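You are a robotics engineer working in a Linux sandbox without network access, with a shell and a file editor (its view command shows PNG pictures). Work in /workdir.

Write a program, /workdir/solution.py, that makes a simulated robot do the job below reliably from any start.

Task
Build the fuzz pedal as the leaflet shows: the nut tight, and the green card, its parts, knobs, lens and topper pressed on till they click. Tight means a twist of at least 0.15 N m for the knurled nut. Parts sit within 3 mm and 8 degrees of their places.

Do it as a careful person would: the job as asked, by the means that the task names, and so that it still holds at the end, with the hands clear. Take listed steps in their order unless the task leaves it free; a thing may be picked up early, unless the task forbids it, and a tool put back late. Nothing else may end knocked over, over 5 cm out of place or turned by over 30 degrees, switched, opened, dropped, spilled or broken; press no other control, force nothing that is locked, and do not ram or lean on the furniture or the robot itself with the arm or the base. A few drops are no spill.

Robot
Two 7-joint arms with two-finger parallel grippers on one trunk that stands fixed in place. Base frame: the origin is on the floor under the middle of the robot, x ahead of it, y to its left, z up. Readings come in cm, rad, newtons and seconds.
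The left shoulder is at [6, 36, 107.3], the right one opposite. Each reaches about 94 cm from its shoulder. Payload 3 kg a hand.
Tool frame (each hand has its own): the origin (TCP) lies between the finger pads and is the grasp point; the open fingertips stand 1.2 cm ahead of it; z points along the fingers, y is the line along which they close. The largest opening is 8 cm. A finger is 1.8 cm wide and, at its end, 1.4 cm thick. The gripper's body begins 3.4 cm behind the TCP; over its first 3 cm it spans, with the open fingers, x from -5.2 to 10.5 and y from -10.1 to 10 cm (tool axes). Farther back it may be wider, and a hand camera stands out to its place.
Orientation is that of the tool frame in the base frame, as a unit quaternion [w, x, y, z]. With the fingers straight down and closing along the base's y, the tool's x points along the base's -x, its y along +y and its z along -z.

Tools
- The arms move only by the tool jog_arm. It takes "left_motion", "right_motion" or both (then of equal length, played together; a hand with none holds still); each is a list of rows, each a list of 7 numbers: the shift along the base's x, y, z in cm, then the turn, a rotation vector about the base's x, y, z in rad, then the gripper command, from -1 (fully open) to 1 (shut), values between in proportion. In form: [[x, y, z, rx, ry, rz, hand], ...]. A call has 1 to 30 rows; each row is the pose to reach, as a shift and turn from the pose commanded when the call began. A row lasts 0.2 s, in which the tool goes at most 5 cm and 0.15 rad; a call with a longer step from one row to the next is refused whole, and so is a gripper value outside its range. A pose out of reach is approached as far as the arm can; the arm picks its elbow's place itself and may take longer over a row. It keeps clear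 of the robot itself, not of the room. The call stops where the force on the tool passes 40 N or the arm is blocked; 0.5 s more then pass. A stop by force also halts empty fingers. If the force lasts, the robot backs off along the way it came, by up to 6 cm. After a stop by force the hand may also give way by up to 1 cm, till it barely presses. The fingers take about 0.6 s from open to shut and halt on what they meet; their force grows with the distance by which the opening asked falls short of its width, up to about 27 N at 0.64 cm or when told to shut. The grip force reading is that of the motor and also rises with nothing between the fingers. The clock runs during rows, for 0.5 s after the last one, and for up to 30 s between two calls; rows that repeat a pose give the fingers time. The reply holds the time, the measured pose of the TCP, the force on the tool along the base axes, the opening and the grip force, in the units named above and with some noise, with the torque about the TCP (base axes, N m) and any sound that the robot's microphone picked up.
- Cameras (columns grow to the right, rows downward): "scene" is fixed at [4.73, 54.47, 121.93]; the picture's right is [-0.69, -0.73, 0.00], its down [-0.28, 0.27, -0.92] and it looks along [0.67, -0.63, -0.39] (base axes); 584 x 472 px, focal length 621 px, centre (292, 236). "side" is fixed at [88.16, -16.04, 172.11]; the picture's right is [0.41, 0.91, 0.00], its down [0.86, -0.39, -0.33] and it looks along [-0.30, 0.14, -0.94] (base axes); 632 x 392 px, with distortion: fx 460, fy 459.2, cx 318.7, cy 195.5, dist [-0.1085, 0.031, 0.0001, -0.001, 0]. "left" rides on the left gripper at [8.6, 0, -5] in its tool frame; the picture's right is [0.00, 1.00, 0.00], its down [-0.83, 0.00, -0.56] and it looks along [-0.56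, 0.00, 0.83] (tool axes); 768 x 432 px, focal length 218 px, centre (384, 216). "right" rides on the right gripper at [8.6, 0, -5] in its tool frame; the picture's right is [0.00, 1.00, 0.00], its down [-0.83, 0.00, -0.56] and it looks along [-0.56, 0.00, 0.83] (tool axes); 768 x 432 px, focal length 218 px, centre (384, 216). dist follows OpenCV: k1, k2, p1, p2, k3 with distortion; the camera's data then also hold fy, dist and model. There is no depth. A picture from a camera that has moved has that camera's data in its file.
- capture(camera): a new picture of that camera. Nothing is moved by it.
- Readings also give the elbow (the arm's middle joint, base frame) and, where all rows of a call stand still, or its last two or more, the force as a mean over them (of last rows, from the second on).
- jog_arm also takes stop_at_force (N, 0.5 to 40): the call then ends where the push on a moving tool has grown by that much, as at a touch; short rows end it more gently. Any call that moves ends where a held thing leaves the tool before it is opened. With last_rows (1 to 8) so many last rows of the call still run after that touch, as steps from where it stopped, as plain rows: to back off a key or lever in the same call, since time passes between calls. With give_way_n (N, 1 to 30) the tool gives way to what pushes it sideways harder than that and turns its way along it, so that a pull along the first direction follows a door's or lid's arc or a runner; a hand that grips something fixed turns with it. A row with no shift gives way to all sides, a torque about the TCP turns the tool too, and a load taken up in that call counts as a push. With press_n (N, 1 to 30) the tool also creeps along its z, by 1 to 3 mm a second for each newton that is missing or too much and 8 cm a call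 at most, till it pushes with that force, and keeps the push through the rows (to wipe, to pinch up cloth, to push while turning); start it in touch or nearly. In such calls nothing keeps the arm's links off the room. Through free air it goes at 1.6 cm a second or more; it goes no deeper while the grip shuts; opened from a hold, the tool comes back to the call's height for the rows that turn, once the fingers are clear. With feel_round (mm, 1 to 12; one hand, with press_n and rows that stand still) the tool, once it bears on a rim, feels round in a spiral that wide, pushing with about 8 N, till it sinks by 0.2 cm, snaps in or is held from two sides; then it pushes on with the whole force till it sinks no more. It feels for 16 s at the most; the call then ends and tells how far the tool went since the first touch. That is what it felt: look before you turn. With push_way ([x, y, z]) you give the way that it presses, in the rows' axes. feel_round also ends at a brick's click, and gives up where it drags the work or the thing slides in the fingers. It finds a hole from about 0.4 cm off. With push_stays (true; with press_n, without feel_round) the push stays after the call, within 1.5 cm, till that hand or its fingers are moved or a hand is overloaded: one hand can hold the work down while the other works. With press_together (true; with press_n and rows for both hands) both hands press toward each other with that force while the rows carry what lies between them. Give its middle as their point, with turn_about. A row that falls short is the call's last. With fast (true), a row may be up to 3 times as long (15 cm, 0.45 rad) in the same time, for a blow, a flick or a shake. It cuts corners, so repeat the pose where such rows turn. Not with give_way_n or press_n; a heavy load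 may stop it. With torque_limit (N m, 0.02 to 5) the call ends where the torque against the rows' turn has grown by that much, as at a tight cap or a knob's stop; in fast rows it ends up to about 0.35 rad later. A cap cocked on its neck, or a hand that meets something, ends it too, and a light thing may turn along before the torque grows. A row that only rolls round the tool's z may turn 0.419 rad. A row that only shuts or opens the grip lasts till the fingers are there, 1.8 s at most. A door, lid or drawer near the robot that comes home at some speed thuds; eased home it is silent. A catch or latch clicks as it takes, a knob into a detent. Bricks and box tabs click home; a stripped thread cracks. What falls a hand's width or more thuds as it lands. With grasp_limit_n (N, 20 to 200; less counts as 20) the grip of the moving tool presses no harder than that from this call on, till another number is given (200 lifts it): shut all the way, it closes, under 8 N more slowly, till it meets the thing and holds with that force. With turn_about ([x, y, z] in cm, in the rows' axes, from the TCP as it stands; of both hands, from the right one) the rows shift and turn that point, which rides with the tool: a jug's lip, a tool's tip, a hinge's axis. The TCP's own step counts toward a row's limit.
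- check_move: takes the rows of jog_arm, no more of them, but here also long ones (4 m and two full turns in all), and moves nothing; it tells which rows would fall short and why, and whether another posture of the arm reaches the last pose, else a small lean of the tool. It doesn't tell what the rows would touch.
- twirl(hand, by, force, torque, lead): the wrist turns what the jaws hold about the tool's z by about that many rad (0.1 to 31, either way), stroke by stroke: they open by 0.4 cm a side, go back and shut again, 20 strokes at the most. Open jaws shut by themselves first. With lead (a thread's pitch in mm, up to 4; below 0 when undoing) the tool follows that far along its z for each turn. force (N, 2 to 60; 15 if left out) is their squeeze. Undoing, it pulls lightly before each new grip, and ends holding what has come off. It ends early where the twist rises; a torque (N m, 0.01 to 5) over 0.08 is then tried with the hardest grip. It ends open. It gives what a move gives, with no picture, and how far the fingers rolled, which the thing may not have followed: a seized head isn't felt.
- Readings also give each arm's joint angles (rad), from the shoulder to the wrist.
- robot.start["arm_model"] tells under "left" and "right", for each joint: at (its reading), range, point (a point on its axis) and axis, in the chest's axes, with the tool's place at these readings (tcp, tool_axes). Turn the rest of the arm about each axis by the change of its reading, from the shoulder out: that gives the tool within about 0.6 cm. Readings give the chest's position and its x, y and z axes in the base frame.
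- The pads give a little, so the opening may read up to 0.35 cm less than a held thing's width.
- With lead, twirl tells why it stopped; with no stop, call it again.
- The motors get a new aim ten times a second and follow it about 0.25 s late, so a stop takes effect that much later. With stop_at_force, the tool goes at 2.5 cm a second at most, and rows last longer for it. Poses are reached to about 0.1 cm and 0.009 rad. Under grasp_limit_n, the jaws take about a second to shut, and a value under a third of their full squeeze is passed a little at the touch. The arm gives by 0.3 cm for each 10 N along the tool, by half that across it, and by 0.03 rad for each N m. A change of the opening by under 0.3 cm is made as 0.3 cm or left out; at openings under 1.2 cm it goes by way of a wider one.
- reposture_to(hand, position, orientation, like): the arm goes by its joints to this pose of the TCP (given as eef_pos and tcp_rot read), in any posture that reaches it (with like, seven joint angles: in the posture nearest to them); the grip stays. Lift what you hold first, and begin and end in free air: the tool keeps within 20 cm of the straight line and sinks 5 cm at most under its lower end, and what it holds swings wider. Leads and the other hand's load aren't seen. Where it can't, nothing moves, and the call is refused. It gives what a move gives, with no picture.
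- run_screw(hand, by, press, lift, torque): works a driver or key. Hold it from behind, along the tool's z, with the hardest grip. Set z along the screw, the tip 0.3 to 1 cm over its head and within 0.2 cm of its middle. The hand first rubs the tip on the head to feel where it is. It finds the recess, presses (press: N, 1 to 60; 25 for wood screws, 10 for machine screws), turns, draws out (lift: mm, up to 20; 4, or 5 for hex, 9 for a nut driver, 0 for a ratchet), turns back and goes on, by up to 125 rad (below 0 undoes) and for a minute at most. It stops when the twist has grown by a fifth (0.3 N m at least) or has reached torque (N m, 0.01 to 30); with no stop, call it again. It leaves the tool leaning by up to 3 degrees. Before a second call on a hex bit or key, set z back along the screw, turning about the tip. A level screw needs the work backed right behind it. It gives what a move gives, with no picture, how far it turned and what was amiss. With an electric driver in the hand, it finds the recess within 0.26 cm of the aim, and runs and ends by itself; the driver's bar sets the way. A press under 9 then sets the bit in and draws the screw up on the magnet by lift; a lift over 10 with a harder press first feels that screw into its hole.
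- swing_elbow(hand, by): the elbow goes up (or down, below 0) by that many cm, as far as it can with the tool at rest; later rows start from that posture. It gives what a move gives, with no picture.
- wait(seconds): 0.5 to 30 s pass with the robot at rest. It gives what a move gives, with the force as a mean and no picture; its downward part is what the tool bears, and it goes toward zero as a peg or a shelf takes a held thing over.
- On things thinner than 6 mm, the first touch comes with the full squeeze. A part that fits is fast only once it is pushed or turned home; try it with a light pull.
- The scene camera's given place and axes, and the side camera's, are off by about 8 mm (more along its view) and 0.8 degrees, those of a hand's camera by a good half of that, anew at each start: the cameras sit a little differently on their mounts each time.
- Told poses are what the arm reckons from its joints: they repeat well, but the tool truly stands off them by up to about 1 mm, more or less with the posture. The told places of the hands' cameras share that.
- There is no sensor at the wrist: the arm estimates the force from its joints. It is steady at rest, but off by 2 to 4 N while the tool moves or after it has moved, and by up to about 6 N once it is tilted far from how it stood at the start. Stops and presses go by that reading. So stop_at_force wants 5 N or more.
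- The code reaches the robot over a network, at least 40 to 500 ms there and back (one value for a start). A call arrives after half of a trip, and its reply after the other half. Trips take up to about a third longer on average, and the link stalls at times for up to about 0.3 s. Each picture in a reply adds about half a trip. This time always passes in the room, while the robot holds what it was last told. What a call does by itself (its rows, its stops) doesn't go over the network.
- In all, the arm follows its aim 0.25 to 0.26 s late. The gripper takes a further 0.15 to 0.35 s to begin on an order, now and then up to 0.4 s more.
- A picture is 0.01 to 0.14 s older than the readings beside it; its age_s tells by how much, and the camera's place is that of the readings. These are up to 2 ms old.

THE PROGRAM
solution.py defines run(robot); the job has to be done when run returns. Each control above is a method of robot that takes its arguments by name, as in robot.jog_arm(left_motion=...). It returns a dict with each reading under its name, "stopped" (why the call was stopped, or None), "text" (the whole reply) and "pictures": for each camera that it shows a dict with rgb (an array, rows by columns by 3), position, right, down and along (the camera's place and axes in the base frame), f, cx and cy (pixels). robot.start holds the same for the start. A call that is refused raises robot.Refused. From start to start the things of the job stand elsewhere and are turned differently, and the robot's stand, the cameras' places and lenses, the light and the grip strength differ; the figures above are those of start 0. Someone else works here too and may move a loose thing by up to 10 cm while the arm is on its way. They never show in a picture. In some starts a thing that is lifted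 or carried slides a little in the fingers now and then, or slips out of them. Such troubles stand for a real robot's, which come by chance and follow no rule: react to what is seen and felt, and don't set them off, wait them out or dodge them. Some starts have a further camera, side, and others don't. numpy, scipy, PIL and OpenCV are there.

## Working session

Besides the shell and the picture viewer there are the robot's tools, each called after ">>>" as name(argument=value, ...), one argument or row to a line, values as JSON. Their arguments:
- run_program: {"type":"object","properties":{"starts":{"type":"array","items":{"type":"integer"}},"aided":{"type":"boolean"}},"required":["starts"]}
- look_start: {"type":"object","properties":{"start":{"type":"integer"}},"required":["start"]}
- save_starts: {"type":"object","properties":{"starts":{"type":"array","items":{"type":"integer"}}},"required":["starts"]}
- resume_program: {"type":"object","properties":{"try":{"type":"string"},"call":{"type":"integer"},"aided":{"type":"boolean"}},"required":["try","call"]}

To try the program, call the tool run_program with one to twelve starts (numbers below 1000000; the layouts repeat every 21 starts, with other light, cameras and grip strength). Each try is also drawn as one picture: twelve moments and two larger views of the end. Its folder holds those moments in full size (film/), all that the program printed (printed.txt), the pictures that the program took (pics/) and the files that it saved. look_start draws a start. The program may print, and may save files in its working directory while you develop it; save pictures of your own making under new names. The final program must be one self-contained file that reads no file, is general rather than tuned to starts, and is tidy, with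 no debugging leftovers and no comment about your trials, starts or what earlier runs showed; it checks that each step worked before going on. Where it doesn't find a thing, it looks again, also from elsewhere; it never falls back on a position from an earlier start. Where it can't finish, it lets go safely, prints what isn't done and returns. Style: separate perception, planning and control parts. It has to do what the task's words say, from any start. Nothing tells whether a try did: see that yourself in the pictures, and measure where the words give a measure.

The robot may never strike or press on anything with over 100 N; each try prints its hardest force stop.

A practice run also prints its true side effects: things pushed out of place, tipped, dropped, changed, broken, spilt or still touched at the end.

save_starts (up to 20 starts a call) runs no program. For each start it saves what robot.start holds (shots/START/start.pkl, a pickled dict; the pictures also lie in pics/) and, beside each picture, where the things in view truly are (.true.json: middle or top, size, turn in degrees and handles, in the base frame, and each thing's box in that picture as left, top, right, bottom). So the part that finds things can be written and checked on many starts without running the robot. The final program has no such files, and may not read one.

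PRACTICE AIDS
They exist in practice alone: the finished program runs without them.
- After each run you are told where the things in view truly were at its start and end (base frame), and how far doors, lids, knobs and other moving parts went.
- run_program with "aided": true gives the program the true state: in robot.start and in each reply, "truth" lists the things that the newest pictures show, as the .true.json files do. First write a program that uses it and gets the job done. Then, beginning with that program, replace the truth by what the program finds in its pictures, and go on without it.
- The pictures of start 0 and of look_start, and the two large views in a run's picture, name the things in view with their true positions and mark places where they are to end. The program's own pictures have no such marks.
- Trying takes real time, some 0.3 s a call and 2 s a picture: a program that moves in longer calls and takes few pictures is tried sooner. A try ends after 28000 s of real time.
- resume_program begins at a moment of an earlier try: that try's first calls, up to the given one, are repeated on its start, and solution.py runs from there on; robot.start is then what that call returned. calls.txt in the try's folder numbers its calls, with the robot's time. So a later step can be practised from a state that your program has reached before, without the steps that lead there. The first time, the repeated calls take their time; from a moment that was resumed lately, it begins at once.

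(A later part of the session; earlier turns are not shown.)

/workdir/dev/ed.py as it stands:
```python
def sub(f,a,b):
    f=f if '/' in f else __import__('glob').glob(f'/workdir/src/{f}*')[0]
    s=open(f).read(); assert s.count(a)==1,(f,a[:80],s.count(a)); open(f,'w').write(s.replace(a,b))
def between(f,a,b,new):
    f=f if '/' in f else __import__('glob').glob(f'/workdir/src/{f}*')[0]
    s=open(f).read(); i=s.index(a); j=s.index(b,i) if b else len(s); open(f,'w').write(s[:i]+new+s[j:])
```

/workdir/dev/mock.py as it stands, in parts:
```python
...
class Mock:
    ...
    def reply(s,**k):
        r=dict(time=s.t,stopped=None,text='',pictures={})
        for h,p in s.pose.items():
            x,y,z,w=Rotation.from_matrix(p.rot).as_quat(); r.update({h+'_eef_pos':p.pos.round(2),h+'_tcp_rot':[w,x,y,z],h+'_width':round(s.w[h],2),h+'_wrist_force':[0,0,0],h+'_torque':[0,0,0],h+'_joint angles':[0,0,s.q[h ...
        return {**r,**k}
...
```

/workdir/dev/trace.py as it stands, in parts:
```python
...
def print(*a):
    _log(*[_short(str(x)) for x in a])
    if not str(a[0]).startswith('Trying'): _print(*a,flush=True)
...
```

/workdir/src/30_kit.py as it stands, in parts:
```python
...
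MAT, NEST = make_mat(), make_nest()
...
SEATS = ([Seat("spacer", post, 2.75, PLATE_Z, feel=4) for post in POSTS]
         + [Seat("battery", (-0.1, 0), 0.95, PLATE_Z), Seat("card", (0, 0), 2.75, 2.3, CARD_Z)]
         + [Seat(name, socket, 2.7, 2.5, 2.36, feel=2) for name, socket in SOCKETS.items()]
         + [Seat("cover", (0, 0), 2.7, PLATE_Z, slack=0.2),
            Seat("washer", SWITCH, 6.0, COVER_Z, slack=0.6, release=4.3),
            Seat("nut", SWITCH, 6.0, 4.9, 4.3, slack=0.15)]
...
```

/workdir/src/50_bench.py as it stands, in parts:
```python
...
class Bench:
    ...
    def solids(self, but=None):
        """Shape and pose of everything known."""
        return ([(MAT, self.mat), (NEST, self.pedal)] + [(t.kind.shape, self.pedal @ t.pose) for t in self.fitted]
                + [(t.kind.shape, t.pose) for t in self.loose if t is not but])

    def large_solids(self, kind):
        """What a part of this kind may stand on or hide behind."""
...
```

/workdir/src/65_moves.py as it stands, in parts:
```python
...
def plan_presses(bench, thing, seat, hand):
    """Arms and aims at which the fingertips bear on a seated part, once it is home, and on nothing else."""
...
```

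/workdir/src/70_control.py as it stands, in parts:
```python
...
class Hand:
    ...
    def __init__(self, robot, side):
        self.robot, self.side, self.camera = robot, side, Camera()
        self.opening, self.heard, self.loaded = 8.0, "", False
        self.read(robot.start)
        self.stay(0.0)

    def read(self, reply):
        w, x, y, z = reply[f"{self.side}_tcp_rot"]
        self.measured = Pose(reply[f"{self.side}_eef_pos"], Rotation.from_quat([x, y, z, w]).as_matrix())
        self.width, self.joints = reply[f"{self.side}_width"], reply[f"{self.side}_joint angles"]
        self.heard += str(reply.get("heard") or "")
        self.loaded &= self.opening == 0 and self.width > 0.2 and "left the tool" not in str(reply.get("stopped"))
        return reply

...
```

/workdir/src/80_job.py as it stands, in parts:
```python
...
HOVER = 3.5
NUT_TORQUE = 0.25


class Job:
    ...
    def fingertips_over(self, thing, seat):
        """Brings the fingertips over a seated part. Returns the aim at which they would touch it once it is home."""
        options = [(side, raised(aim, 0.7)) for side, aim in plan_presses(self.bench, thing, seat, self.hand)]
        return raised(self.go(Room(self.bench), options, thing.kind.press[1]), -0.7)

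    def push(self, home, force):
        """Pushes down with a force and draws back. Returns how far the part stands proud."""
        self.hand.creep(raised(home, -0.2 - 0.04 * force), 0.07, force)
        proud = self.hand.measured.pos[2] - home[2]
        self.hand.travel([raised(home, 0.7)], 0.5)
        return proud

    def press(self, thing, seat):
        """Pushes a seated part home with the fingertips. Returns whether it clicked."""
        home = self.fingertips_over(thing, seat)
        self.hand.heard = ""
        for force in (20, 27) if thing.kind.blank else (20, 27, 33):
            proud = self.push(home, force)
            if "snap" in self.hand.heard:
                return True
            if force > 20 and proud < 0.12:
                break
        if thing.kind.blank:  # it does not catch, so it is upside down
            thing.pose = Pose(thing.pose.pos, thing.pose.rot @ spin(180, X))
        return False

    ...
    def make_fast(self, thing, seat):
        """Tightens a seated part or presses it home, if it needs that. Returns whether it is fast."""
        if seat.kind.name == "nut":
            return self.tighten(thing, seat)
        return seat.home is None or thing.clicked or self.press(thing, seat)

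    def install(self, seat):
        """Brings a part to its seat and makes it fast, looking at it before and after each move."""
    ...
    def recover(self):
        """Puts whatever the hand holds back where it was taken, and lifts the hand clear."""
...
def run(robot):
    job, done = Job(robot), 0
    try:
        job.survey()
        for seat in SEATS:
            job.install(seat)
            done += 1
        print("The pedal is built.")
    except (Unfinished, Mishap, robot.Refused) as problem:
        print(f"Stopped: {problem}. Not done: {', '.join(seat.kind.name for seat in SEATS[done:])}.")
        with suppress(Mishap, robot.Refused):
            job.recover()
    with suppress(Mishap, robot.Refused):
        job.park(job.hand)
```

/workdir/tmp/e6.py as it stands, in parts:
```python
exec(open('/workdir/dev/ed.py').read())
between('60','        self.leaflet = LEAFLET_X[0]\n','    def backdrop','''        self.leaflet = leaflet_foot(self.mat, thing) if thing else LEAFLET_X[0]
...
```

```bash
cd /workdir && python3 - <<'EOF'
exec(open('dev/ed.py').read())
sub('50','''        return ([(MAT, self.mat), (NEST, self.pedal)] + [(t.kind.shape, self.pedal @ t.pose) for t in self.fitted]
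                + [(t.kind.shape, t.pose) for t in self.loose if t is not but])
''','''        return ([(MAT, self.mat), (NEST, self.pedal)]
                + [(t.kind.shape, self.pedal @ t.pose) for t in self.fitted if t is not but]
                + [(t.kind.shape, t.pose) for t in self.loose if t is not but])
''')
sub('70','''        self.opening, self.heard, self.loaded = 8.0, "", False
''','''        self.opening, self.heard, self.loaded, self.popped = 8.0, "", False, False
''')
sub('70','''        self.heard += str(reply.get("heard") or "")
''','''        self.heard += (sounds := str(reply.get("heard") or ""))
        self.popped |= "pop" in sounds
''')
sub('80','''NUT_TORQUE = 0.25
''','''NUT_TORQUE = 0.25
FIRM = 27  # a push that takes any of the push fits home
''')
sub('80','''        """Pushes a seated part home with the fingertips. Returns whether it clicked."""
        home = self.fingertips_over(thing, seat)
        self.hand.heard = ""
        for force in (20, 27) if thing.kind.blank else (20, 27, 33):
            proud = self.push(home, force)
            if "snap" in self.hand.heard:
                return True
            if force > 20 and proud < 0.12:
                break
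''','''        """Pushes a seated part home with the fingertips. Returns whether it clicked.

        A click that came earlier may have been another part's, so it counts only if a firm push brings no more.
        """
        home = self.fingertips_over(thing, seat)
        self.hand.heard = ""
        for force in (FIRM - 7, FIRM) if thing.kind.blank else (FIRM, FIRM + 6):
            self.push(home, force)
            if "snap" in self.hand.heard or thing.clicked and force > FIRM:
                return True
''')
sub('80','''        return seat.home is None or thing.clicked or self.press(thing, seat)
''','''        return seat.home is None or self.press(thing, seat)

    def secure(self):
        """If a push fit was heard to let go, presses once more on each part that the fingertips can reach."""
        if not any(hand.popped for hand in self.hands.values()):
            return
        print("Something came loose: pressing the parts again.")
        for hand in self.hands.values():
            hand.popped = False
        for thing, seat in zip(self.bench.fitted, SEATS):
            try:
                if seat.home and plan_presses(self.bench, thing, seat, self.hand):
                    self.push(self.fingertips_over(thing, seat), FIRM)
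            except (Mishap, self.hand.robot.Refused):
                self.recover()
''')
sub('80','''            job.install(seat)
''','''            job.install(seat)
            job.secure()
''')
EOF
grep -n "press" src/30_kit.py; sed -n 60,90p dev/trace.py; cat dev/build.py
```

```text
41:        self.press = (self.half * Z, 0.0)  # where fingertips push it home, and how far apart they are
108:    kind.press, kind.mirroring = (kind.half * Z, 1.7), True
154:    kind.press = (np.array([*LAMP, 0.42]), 2.0)
_wrap(Job,'install',before=lambda j,s:(_log('=====',len(j.bench.fitted),s.kind.name,f'cpu{_time.process_time():.0f}',j.hand.side[0],np.round(_S['q'],1).tolist()),_save(j,len(j.bench.fitted))))
_wrap(Job,'inspect',lambda r,j,t,s:_log(' see' if r else ' NOT',_th(t),f'v{len(t.views)}',_true(t.kind,t.pose.pos)))
_wrap(Job,'sweep',before=lambda j,*a:_log(' sweep',*a))
def _appr(r,j,t,s,*a):
    m=r[0]; g=m.grip; _log(' FIT' if m.seat else ' MAT',m.side[0],f'c{m.cost:.1f} d{g.depth:.2f} p{g.price:.1f} w{g.width:.2f}',_aim(m.pick),'>',_aim(m.put),_true(t.kind,t.pose.pos))
_wrap(Job,'approach',_appr)
_wrap(Job,'insert',before=lambda j,m,p:_S.update(load=m.grip))
def _load(v,h):
    g=_S.pop('load',None)
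    if g: _log(f'  load w{v.opening}',_true(g.thing.kind,(v.hand@g.held).pos))
_wrap(Hand,'look',_load)
_wrap(Job,'straighten',lambda r,j,h:_log('  ->',np.round(h.joints,1).tolist()),lambda j,h:_log('  straighten',h.side,np.round(h.joints,1).tolist()))
_wrap(Job,'push',lambda r,j,h,f:_log(f'  push {f} proud {r:.2f}',j.hand.heard))
_wrap(globals(),'still_there',lambda r,t,v:r or _log('  hover doubt',_true(t.kind,t.pose.pos)))
_wrap(Job,'let_go',before=lambda j,g,o:_log('  let go',_m((j.hand.measured@g.held).pos-g.thing.kind.half*Z)))
_run=run
def run(robot):
    try: _run(_Robot(robot))
    except Exception: _log(_tb.format_exc()[-1500:])
    _log('END',f'cpu{_time.process_time():.0f} t{_S["t"]:.0f} mem{__import__("resource").getrusage(0).ru_maxrss//1024}')
import glob,sys,re
parts=[open(f).read().strip('\n') for f in sorted(glob.glob('/workdir/src/*.py'))]
s='\n\n\n'.join(parts)+'\n'
if len(sys.argv)>1: s+='\n'+''.join(open('/workdir/dev/%s.py'%n).read() for n in sys.argv[1:])
open('/workdir/solution.py','w').write(s); compile(s,'solution.py','exec'); print(s.count('\n'),'lines')
```

```bash
cd /workdir && python3 dev/build.py && python3 dev/mock.py 42 2>&1 | tail -20; awk 'length>120' solution.py; wc -l solution.py; cat src/80_job.py
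```

```text
2354 lines
The pedal is built.
2354 solution.py
# ---------------------------------------------------------------------------
# The job
# ---------------------------------------------------------------------------

OVERVIEW = {"left": np.array([50.0, 18, 104, 0, 0]), "right": np.array([50.0, -22, 104, 0, 0])}
PARKING = {"left": np.array([42.0, 52, 102, 0, 0]), "right": np.array([42.0, -52, 102, 0, 0])}
SURVEY_ROWS = {"left": (38, 26, 14), "right": (-3, -16, -29)}
HOVER = 3.5
NUT_TORQUE = 0.25
FIRM = 27  # a push that takes any of the push fits home


class Job:
    """Works through the seats with one arm over the bench at a time."""

    def __init__(self, robot):
        self.hands = {side: Hand(robot, side) for side in SHOULDERS}
        self.hand, self.bench, self.under_way = self.hands["left"], None, None

    # Getting about

    def withdraw(self, hand, goal):
        if np.abs(hand.aim - goal).max() > 1:
            low = self.bench and hand.aim[2] < 100
            hand.travel(Room(self.bench).route(hand.aim, goal, hand.opening) if low else [goal])

    def straighten(self, hand):
        """Brings an arm back into an easy posture, high above the bench."""
        if hand.aim[2] < 92:
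            hand.rise(92 - hand.aim[2], 3.0)
        with suppress(Mishap):
            self.withdraw(hand, OVERVIEW[hand.side])
        if hand.aim[2] > 87:
            hand.unwind(OVERVIEW[hand.side])

    def park(self, hand):
        if hand.cramped:
            self.straighten(hand)
        self.withdraw(hand, PARKING[hand.side])

    def use(self, side):
        """Makes an arm the working one, with the other out of its way."""
        if self.hand.side != side:
            self.park(self.hand)
            self.hand = self.hands[side]
        if self.hand.cramped:
            self.straighten(self.hand)
        return self.hand

    def go(self, room, options, opening):
        """Takes a hand to the first of some aims, each given with its arm, that it can reach."""
        for side, aim in options[:15]:
            hand = self.use(side)
            way = room.route(hand.aim, aim, max(opening, hand.opening))
            if hand.reaches(way):
                if opening != hand.opening and hand.aim[2] < way[0][2] - 0.5:
                    hand.travel(way[:1])
                hand.opening = opening
                hand.travel(way)
                return aim
        raise OutOfReach("no arm reaches there")

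    # Looking

    def look(self):
        view = self.hand.look()
        self.bench.watch(view)
        return view

    def sweep(self, side, yaw=0, pitch=20, height=17):
        """Pictures of one arm's half of the bench."""
        views, room = [], Room(self.bench)
        for x, opening, rows in ((-8, 8.0, SURVEY_ROWS[side]), (3, 3.0, SURVEY_ROWS[side][::-1])):
            for y in rows:
                eye, options = self.bench.mat([x, y, height]), []
                for back in range(0, 20, 2):
                    aim = np.array([*(eye - tool_axes(yaw, pitch) @ CAMERA_MOUNT.pos - back * X), yaw, pitch])
                    aim[2] = max(aim[2], room.safe + FINGERTIP + 1)
                    if strain(side, aim) < 0.9 and room.floors(aim, opening)[0] < aim[2] - 0.5:
                        options.append((side, aim))
                with suppress(OutOfReach):
                    self.go(room, options, opening)
                    views.append(self.hand.look())
        return views

    def overview(self):
        """The mat's pose, and for each arm the pictures from high above the bench in which it was found."""
        for shift in ([0, 0, 0, 0, 0], [10, 0, 5, 0, 0], [-8, 0, 8, 0, 0]):
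            for side, hand in self.hands.items():
                hand.travel([OVERVIEW[side] + shift])
            views = {side: [hand.look()] for side, hand in self.hands.items()}
            for side, hand in self.hands.items():
                balance_colours(hand.camera, views[side])
            mat, score = find_mat(views["left"] + views["right"])
            if score >= 0.1:
                return mat, views
        raise Unfinished("the mat is not in sight")

    def survey(self):
        """Finds the mat, learns how the hand cameras sit, and takes stock of the kit."""
        mat, views = self.overview()
        self.park(self.hands["right"])
        self.bench = bench = Bench(mat)
        close = {side: self.sweep(side) for side in SHOULDERS}
        for side, hand in self.hands.items():
            calibrate_mount(hand.camera, views[side] + close[side])
            balance_colours(hand.camera, views[side] + close[side])
        both = [view.renewed() for view in close["left"] + close["right"]]
        bench.mat = bench.pedal = fit(MAT, mat, both, (1, 1, 0, 0, 0, 2), (12, 8, 5, 3, 2))[0]
        bench.locate_pedal(both)
        bench.take_stock(both, [KINDS["card"], KINDS["cover"]])
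        for side, hand in self.hands.items():
            refine_mount(hand.camera, [view.renewed() for view in views[side] + close[side]], bench.solids())
        both = [view.renewed() for view in both]
        bench.locate_pedal(both)
        bench.take_stock(both, KINDS.values())

    def look_at(self, thing, height=10.5):
        """Adds a picture of a part, or of where it was, from a new side."""
        self.go(*plan_looks(self.bench, thing, thing.views, self.hand, height), 8.0)
        thing.views.append(self.look())

    def inspect(self, thing, seat):
        """Looks at a part from close by, from more sides till two sightings agree. Returns whether it is there."""
        at_pedal, seen = self.bench.at_pedal(thing.pose.pos), thing
        thing.views = []
        for count in (1, 2, 3):
            self.look_at(thing)
            if at_pedal and count == 1:
                continue
            before, seen = seen, self.bench.recognise(thing, thing.views, seat)
            if not at_pedal:
                self.bench.discount(seen, thing.views)
            agreed = before.score > LIKELY and seen.agrees_with(before)
            if agreed and seen.score > (CLEAR if count == 1 else SURE) or count > 1 and seen.score < 0:
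                break
        if seen.score > thing.least:
            thing.pose = seen.pose
        thing.score, thing.certain, thing.moved = seen.score, thing.certain or seen.score > CLEAR, False
        if at_pedal:
            self.bench.locate_pedal(thing.views, 0.15)
        return seen.score > thing.least

    def searches(self, lost):
        """Sets of views in which to seek a part: round where it was lost, then of the whole bench from more sides.

        With each comes the score that makes a sighting worth a closer look.
        """
        if lost:
            yield lost.views, 0.15
            with suppress(OutOfReach):
                self.look_at(lost, 17)
            yield lost.views, 0.15
        for attitude in ((0, 20, 17), (50, 15, 13), (-50, 15, 13)):
            near, far = sorted(SHOULDERS, key=lambda side: side != self.hand.side)
            views = self.sweep(near, *attitude)
            yield views, SURE
            yield views + self.sweep(far, *attitude), 0.0

    def find(self, seat, thing):
        """A loose part for a seat, freshly seen: the given one if it is still there."""
        kind, bench, rejected = seat.kind, self.bench, []

        def confirmed(candidate):
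            with suppress(OutOfReach):
                if self.inspect(candidate, seat):
                    return True
            bench.loose.remove(candidate)
            rejected.append(Thing(kind, candidate.pose, candidate.score))
            return False

        thing = thing if thing in bench.loose else bench.nearest(kind)
        if thing and confirmed(thing):
            return thing
        lost = thing if thing and thing.certain else None
        for stage, (views, least) in enumerate(self.searches(lost)):
            for _ in range(3 if least else 5):
                bench.take_stock(views, [kind], least, rejected, far=True)
                other = bench.nearest(kind)
                if not other or lost and stage == 0 and bench.missing(kind):
                    break
                if confirmed(other):
                    return other
        unclear = [other for other in rejected if not bench.at_pedal(other.pose.pos)] + bench.phantoms
        for other in sorted(unclear, key=lambda other: 0.05 * other.setbacks - other.score):
            if other.score > FAINT:  # the fingers will tell whether it is there
                other.least = FAINT
                bench.loose.append(other)
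                if confirmed(other):
                    return other
        raise Unfinished(f"no {kind.name} is to be found")

    def keep_track(self):
        """Finds the large parts that have been moved or lost from sight, since they may be in the hand's way."""
        for kind in (kind for kind in KINDS.values() if kind.large):
            thing = self.bench.nearest(kind)
            if self.bench.missing(kind) or thing and thing.moved:
                self.find(seat_for(kind), thing)

    # Handling

    def approach(self, thing, seat, aside):
        """Plans a move, brings the hand over the part and corrects the move by a last look."""
        doubted = False
        for _ in range(4):
            planner = Planner(self.bench, thing, seat, self.hand.side)
            untried = (move for move in (planner.shifts() if aside else planner.moves())
                       if not any(move.resembles(old) for old in thing.failures))
            move = next((move for move in islice(untried, 40) if self.can_make(move, planner.room)), None)
            if not move:
                thing.failures, thing.hemmed_in = [], thing.hemmed_in + 1
                raise Blocked(f"the {thing.kind.name} cannot be taken where it lies")
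            self.go(Room(self.bench), [(move.side, raised(move.pick, HOVER + thing.kind.half))], move.grip.opening)
            view = self.look()
            if not still_there(thing, view):
                if doubted:  # it was seen again just now, so it is this picture that misleads
                    return move, planner
                doubted = True
                if not self.inspect(thing, seat):
                    raise Mishap(f"the {thing.kind.name} is no longer there")
                continue
            thing.views = thing.views[-2:] + [view]
            seen = self.bench.recognise(thing, thing.views, seat)
            change, thing.pose = seen.pose @ thing.pose.inverse(), seen.pose
            shift = change(move.pick[:3]) - move.pick[:3]
            if np.linalg.norm(shift) < 0.2 and degrees_apart(change.rot, np.eye(3)) < 10:
                move.pick = move.pick + [*shift[:2], 0, change.yaw, 0]
                return move, planner
        raise Mishap(f"the pictures of the {thing.kind.name} disagree")

    def can_make(self, move, room):
        hand, over = self.use(move.side), raised(move.pick, HOVER)
        carrying = room.route(over, raised(move.put, HOVER), move.grip.width)
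        return hand.reaches([*room.route(hand.aim, over, 8)[1:], move.pick, *carrying, move.put])

    def make_room(self, thing, seat):
        """Shifts a part that keeps the hand from another one."""
        for other in in_the_way(self.bench, thing, seat, self.hand.side):
            if not self.inspect(other, seat_for(other.kind)):
                self.bench.loose.remove(other)
                return
            with suppress(Blocked):
                self.advance(other, seat_for(other.kind), aside=True)
                return
        raise Mishap(f"there is no room to take the {thing.kind.name}")

    def advance(self, thing, seat, aside=False):
        """Makes one move with a part: on to its seat, or to where and how it is easier to take."""
        move, planner = self.approach(thing, seat, aside)
        hand, grip, kind = self.hand, move.grip, thing.kind
        thing.failures.append(move)
        hand.travel([raised(move.pick, hand.aim[2] - move.pick[2])])
        if hand.creep(move.pick, 0.25, 8) and hand.aim[2] > move.pick[2] + 0.15:
            raise Mishap(f"the fingers met something beside the {kind.name}")
        if not hand.open_to(0.0):
            hand.open_to(grip.opening)
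            raise Mishap(f"the fingers caught on something beside the {kind.name}")
        hand.loaded = True
        if not (grip.width - 0.35 if move.seat else min(kind.size) / 2) < hand.width < grip.width + 0.3:
            if hand.width < 0.2 and thing.score < SURE:
                self.bench.loose.remove(thing)
                self.bench.phantoms.append(Thing(kind, thing.pose))
            hand.open_to(grip.opening)
            raise Mishap(f"the fingers missed the {kind.name}")
        hand.heard, self.under_way = "", move
        thing.certain, thing.sank, thing.clicked, thing.least = True, False, False, LIKELY
        self.carry(grip, planner.room, raised(move.put, 1.5 + (seat.entry - seat.release if move.seat else 0)))
        if move.seat:
            self.insert(move, planner)
        else:
            self.set_down(grip, move.put)
            thing.pose = move.outcome
        thing.failures.remove(move)

    def carry(self, grip, room, aim):
        hand, thing = self.hand, grip.thing
        load = grip.held(np.vstack([thing.kind.skin, *thing.kind.shape.corners]))
        try:
            hand.travel(room.route(hand.aim, aim, grip.width, load), 3.0)
            if not hand.loaded:
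                raise Mishap(f"the {thing.kind.name} slipped out")
        finally:
            thing.pose = hand.measured @ grip.held

    def set_down(self, grip, aim):
        self.hand.creep(aim, 0.15, 9)
        self.let_go(grip, grip.release + 0.4)

    def let_go(self, grip, opening):
        hand = self.hand
        grip.thing.pose = hand.measured @ grip.held
        hand.open_to(min(max(opening, hand.width + 0.5), 8))
        hand.travel([raised(hand.aim, 1.0 + 2 * grip.thing.kind.half)], 1.0)

    def insert(self, move, planner):
        """Lowers the held part on to its seat, feeling for the way in where it does not sink at once."""
        hand, grip, seat, thing = self.hand, move.grip, move.seat, move.grip.thing
        self.bench.locate_pedal([self.look()], 0.1)
        target = self.bench.pedal @ seat.pose(seat.release)
        put = grip.putting(target.pos, move.put[3] + target.yaw - planner.pedal.yaw, move.put[4])
        hand.travel([raised(put, seat.entry - seat.release + 0.4)], 0.6)
        hand.creep(raised(put, -0.5), 0.12, 7)
        if hand.loaded and hand.width < grip.width - 0.6:
            raise Mishap(f"the {thing.kind.name} has turned in the fingers")
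        before, slack = np.inf, seat.slack
        while hand.loaded and slack < (proud := hand.measured.pos[2] - put[2]) < before - 0.1:
            before, slack = proud, max(slack, 0.25)
            if not hand.feel_round(seat.feel):
                break
        if not hand.loaded or hand.measured.pos[2] - put[2] > slack:
            raise Mishap(f"the {thing.kind.name} did not sink on to its seat")
        self.let_go(grip, grip.release)
        thing.sank, thing.clicked = True, "snap" in hand.heard

    def fingertips_over(self, thing, seat):
        """Brings the fingertips over a seated part. Returns the aim at which they would touch it once it is home."""
        options = [(side, raised(aim, 0.7)) for side, aim in plan_presses(self.bench, thing, seat, self.hand)]
        return raised(self.go(Room(self.bench), options, thing.kind.press[1]), -0.7)

    def push(self, home, force):
        """Pushes down with a force and draws back. Returns how far the part stands proud."""
        self.hand.creep(raised(home, -0.2 - 0.04 * force), 0.07, force)
        proud = self.hand.measured.pos[2] - home[2]
        self.hand.travel([raised(home, 0.7)], 0.5)
        return proud

    def press(self, thing, seat):
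        """Pushes a seated part home with the fingertips. Returns whether it clicked.

        A click that came earlier may have been another part's, so it counts only if a firm push brings no more.
        """
        home = self.fingertips_over(thing, seat)
        self.hand.heard = ""
        for force in (FIRM - 7, FIRM) if thing.kind.blank else (FIRM, FIRM + 6):
            self.push(home, force)
            if "snap" in self.hand.heard or thing.clicked and force > FIRM:
                return True
        if thing.kind.blank:  # it does not catch, so it is upside down
            thing.pose = Pose(thing.pose.pos, thing.pose.rot @ spin(180, X))
        return False

    def tighten(self, thing, seat):
        """Runs the nut down its thread until the twist has risen twice, and feels whether it is down."""
        options = [(side, raised(aim, 1.6)) for side, aim in plan_twirls(self.bench, seat, self.hand)]
        start = raised(self.go(Room(self.bench), options, thing.kind.size[0] + 1.0), -1.6)
        if self.hand.creep(start, 0.2, 9):
            raise Mishap("the fingers met something beside the nut")
        rises = 0
        for _ in range(27):
            rises += self.hand.twirl(NUT_STROKE, NUT_TORQUE)
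            self.hand.travel([start], 1.0)
            if rises == 2:
                break
        return self.push(self.fingertips_over(thing, seat), 7) < 0.18 and rises == 2

    def make_fast(self, thing, seat):
        """Tightens a seated part or presses it home, if it needs that. Returns whether it is fast."""
        if seat.kind.name == "nut":
            return self.tighten(thing, seat)
        return seat.home is None or self.press(thing, seat)

    def secure(self):
        """If a push fit was heard to let go, presses once more on each part that the fingertips can reach."""
        if not any(hand.popped for hand in self.hands.values()):
            return
        print("Something came loose: pressing the parts again.")
        for hand in self.hands.values():
            hand.popped = False
        for thing, seat in zip(self.bench.fitted, SEATS):
            try:
                if seat.home and plan_presses(self.bench, thing, seat, self.hand):
                    self.push(self.fingertips_over(thing, seat), FIRM)
            except (Mishap, self.hand.robot.Refused):
                self.recover()

    def install(self, seat):
        """Brings a part to its seat and makes it fast, looking at it before and after each move."""
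        bench, thing, doubted, threaded = self.bench, None, False, False
        for _ in range(24):
            try:
                if not threaded:  # lifting a nut that has been turned would lift the pedal
                    thing = self.find(seat, thing)
                    self.keep_track()
                    if doubted or not seat.holds(bench.pedal.inverse() @ thing.pose):
                        doubted = False
                        try:
                            self.advance(thing, seat)
                        except Blocked:
                            self.make_room(thing, seat)
                        continue
                threaded = seat.kind.name == "nut"
                if self.make_fast(thing, seat):
                    bench.loose.remove(thing)
                    bench.phantoms.clear()
                    bench.fitted.append(Thing(seat.kind, seat.pose(seat.home or seat.rest)))
                    return
                doubted = True
            except (Mishap, self.hand.robot.Refused) as mishap:
                print(f"Trying again: {mishap}.")
                self.recover()
                if thing in bench.loose and not threaded:
                    bench.distrust(thing)
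        raise Unfinished(f"the {seat.kind.name} would not go on")

    def recover(self):
        """Puts whatever the hand holds back where it was taken, and lifts the hand clear."""
        hand, move = self.hand, self.under_way
        if hand.loaded:
            try:
                self.carry(move.grip, Room(self.bench, move.grip.thing), raised(move.pick, 1.5))
                self.set_down(move.grip, move.pick)
            except Mishap:
                if hand.loaded:
                    self.set_down(move.grip, raised(hand.aim, TABLE_Z - hand.aim[2]))
        hand.rise(4.0, 1.0)
        self.straighten(hand)


def run(robot):
    job, done = Job(robot), 0
    try:
        job.survey()
        for seat in SEATS:
            job.install(seat)
            job.secure()
            done += 1
        print("The pedal is built.")
    except (Unfinished, Mishap, robot.Refused) as problem:
        print(f"Stopped: {problem}. Not done: {', '.join(seat.kind.name for seat in SEATS[done:])}.")
        with suppress(Mishap, robot.Refused):
            job.recover()
    with suppress(Mishap, robot.Refused):
        job.park(job.hand)
```

```bash
cd /workdir && cat src/70_control.py
```

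```text
# ---------------------------------------------------------------------------
# Control
# ---------------------------------------------------------------------------

EASY_POSTURE = [0.3, -0.2, 0.0, 2.2, 0.0, 1.1, 0.3]


class Mishap(Exception):
    """A move did not go as planned; the step can be tried again."""


class OutOfReach(Mishap):
    """No arm can go where it is wanted."""


class Blocked(Mishap):
    """There is no room to take a part."""


class Unfinished(Exception):
    """The job cannot go on."""


class Hand:
    """One arm, steered by aims. It keeps track of the pose last commanded, since all rows count from that."""

    def __init__(self, robot, side):
        self.robot, self.side, self.camera = robot, side, Camera()
        self.opening, self.heard, self.loaded, self.popped = 8.0, "", False, False
        self.read(robot.start)
        self.stay(0.0)

    def read(self, reply):
        w, x, y, z = reply[f"{self.side}_tcp_rot"]
        self.measured = Pose(reply[f"{self.side}_eef_pos"], Rotation.from_quat([x, y, z, w]).as_matrix())
        self.width, self.joints = reply[f"{self.side}_width"], reply[f"{self.side}_joint angles"]
        self.heard += (sounds := str(reply.get("heard") or ""))
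        self.popped |= "pop" in sounds
        self.loaded &= self.opening == 0 and self.width > 0.2 and "left the tool" not in str(reply.get("stopped"))
        return reply

    @property
    def cramped(self):
        """Whether the elbow has drifted far sideways or the wrist has flipped over."""
        return abs(self.joints[2]) > 0.8 or abs(self.joints[4]) > 1.9

    def rise(self, by, pace):
        self.follow(steps_along([self.aim, raised(self.aim, by)], pace, 5))

    def stay(self, about_yaw):
        """Takes the hand to be commanded to where it stands."""
        self.commanded, rot = self.measured, self.measured.rot
        yaw = about_yaw + wrap(heading(rot[:, 1]) - 90 - about_yaw)
        self.aim = np.array([*self.measured.pos, yaw, np.degrees(np.arcsin(rot[2, 0]))])

    def rows(self, aims):
        rows, last = [], np.zeros(3)
        for aim in aims:
            short = Rotation.from_matrix(tool_axes(*aim[3:]) @ self.commanded.rot.T).as_rotvec()
            long = short * (1 - 2 * np.pi / max(np.linalg.norm(short), 1e-9))
            last = long if short.any() and np.linalg.norm(long - last) < np.linalg.norm(short - last) else short
            rows.append([*(aim[:3] - self.commanded.pos).tolist(), *last.tolist(), 1 - float(self.opening) / 4])
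        return {f"{self.side}_motion": rows}

    def reaches(self, way):
        rows = self.rows(steps_along([self.aim, *way], 100, 45)[:30])
        return "fall short" not in self.robot.check_move(**rows)["text"]

    def follow(self, aims, rows=22, **options):
        """Runs through some aims, a row each. Returns why the arm was stopped, if it was."""
        for first in range(0, len(aims), rows):
            part = aims[first:first + rows]
            reply = self.read(self.robot.jog_arm(**self.rows(part), **options))
            stopped = reply["stopped"]
            if "out of reach" in reply["text"] and np.linalg.norm(self.measured.pos - part[-1][:3]) > 0.25:
                stopped = stopped or "the arm fell short"
            if stopped:
                nearest = min(part, key=lambda aim: degrees_apart(tool_axes(*aim[3:]), self.measured.rot))
                self.stay(nearest[3])
                return stopped
            self.aim, self.commanded = np.array(part[-1]), tool_pose(part[-1])
        return None

    def travel(self, way, pace=4.2):
        """Goes through free air, coming to rest at each corner of the way."""
        aims = [aim for a, b in zip([self.aim, *way], way) for aim in steps_along([a, b], pace, 7.5) + [b]]
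        if stopped := self.follow(aims + aims[-1:]):
            raise Mishap(stopped)
        if np.linalg.norm(self.measured.pos - self.commanded.pos) > 0.12:
            self.commanded = Pose(self.measured.pos, self.commanded.rot)
        if degrees_apart(self.measured.rot, self.commanded.rot) > 0.8:
            self.commanded = Pose(self.commanded.pos, self.measured.rot)

    def creep(self, aim, pace, force):
        """Goes straight to an aim in short rows, unless a push grows to a force first. Returns whether one did."""
        sent, rot = self.commanded, tool_axes(*aim[3:])
        way = [self.aim] + steps_along([self.aim, aim], max(pace, np.linalg.norm(aim[:3] - self.aim[:3]) / 25), 5.0)
        easing = steps_along(way[-2:], 0.08, 5.0)
        stopped = self.follow(way[1:-1] + easing + [aim], 30, stop_at_force=force)
        if stopped and "as was asked" in stopped and degrees_apart(sent.rot, rot) < 0.1:
            self.aim = np.array([*aim[:2], self.measured.pos[2], *aim[3:]])
            self.commanded = tool_pose(self.aim)
        return bool(stopped)

    def hold_still(self, rows, **options):
        motion = [[0.0] * 6 + [1 - float(self.opening) / 4]] * rows
        return self.read(self.robot.jog_arm(**{f"{self.side}_motion": motion}, **options))["stopped"]

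    def open_to(self, opening):
        """Moves the fingers alone. Returns whether that went without a stop."""
        self.opening = opening
        if stopped := self.hold_still(3):
            self.stay(self.aim[3])
        return not stopped

    def feel_round(self, reach):
        """Presses a held part down lightly, feeling round for its way in. Returns whether it felt one."""
        stopped = self.hold_still(6, press_n=8, feel_round=reach, push_way=[0, 0, -1])
        self.stay(self.aim[3])
        return "sank" in str(stopped)

    def twirl(self, degrees, torque):
        """Turns a nut down its thread by one stroke. Returns whether the twist has risen to the torque."""
        by = float(np.radians(degrees))
        reply = self.read(self.robot.twirl(hand=self.side, by=by, force=25, torque=torque, lead=1.0))
        self.stay(self.aim[3] - degrees / 2)
        return "rose to the torque" in str(reply["stopped"])

    def unwind(self, aim):
        """Goes by the joints to a level aim at no yaw, with the elbow straight above the arm's line."""
        with suppress(self.robot.Refused):
            self.read(self.robot.reposture_to(hand=self.side, position=aim[:3].tolist(), orientation=[0, 0, 1, 0],
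                                              like=EASY_POSTURE))
            self.stay(0.0)

    def look(self):
        return View(self.robot.capture(camera=self.side)["pictures"][self.side], self.camera, self.measured, self.width)
```

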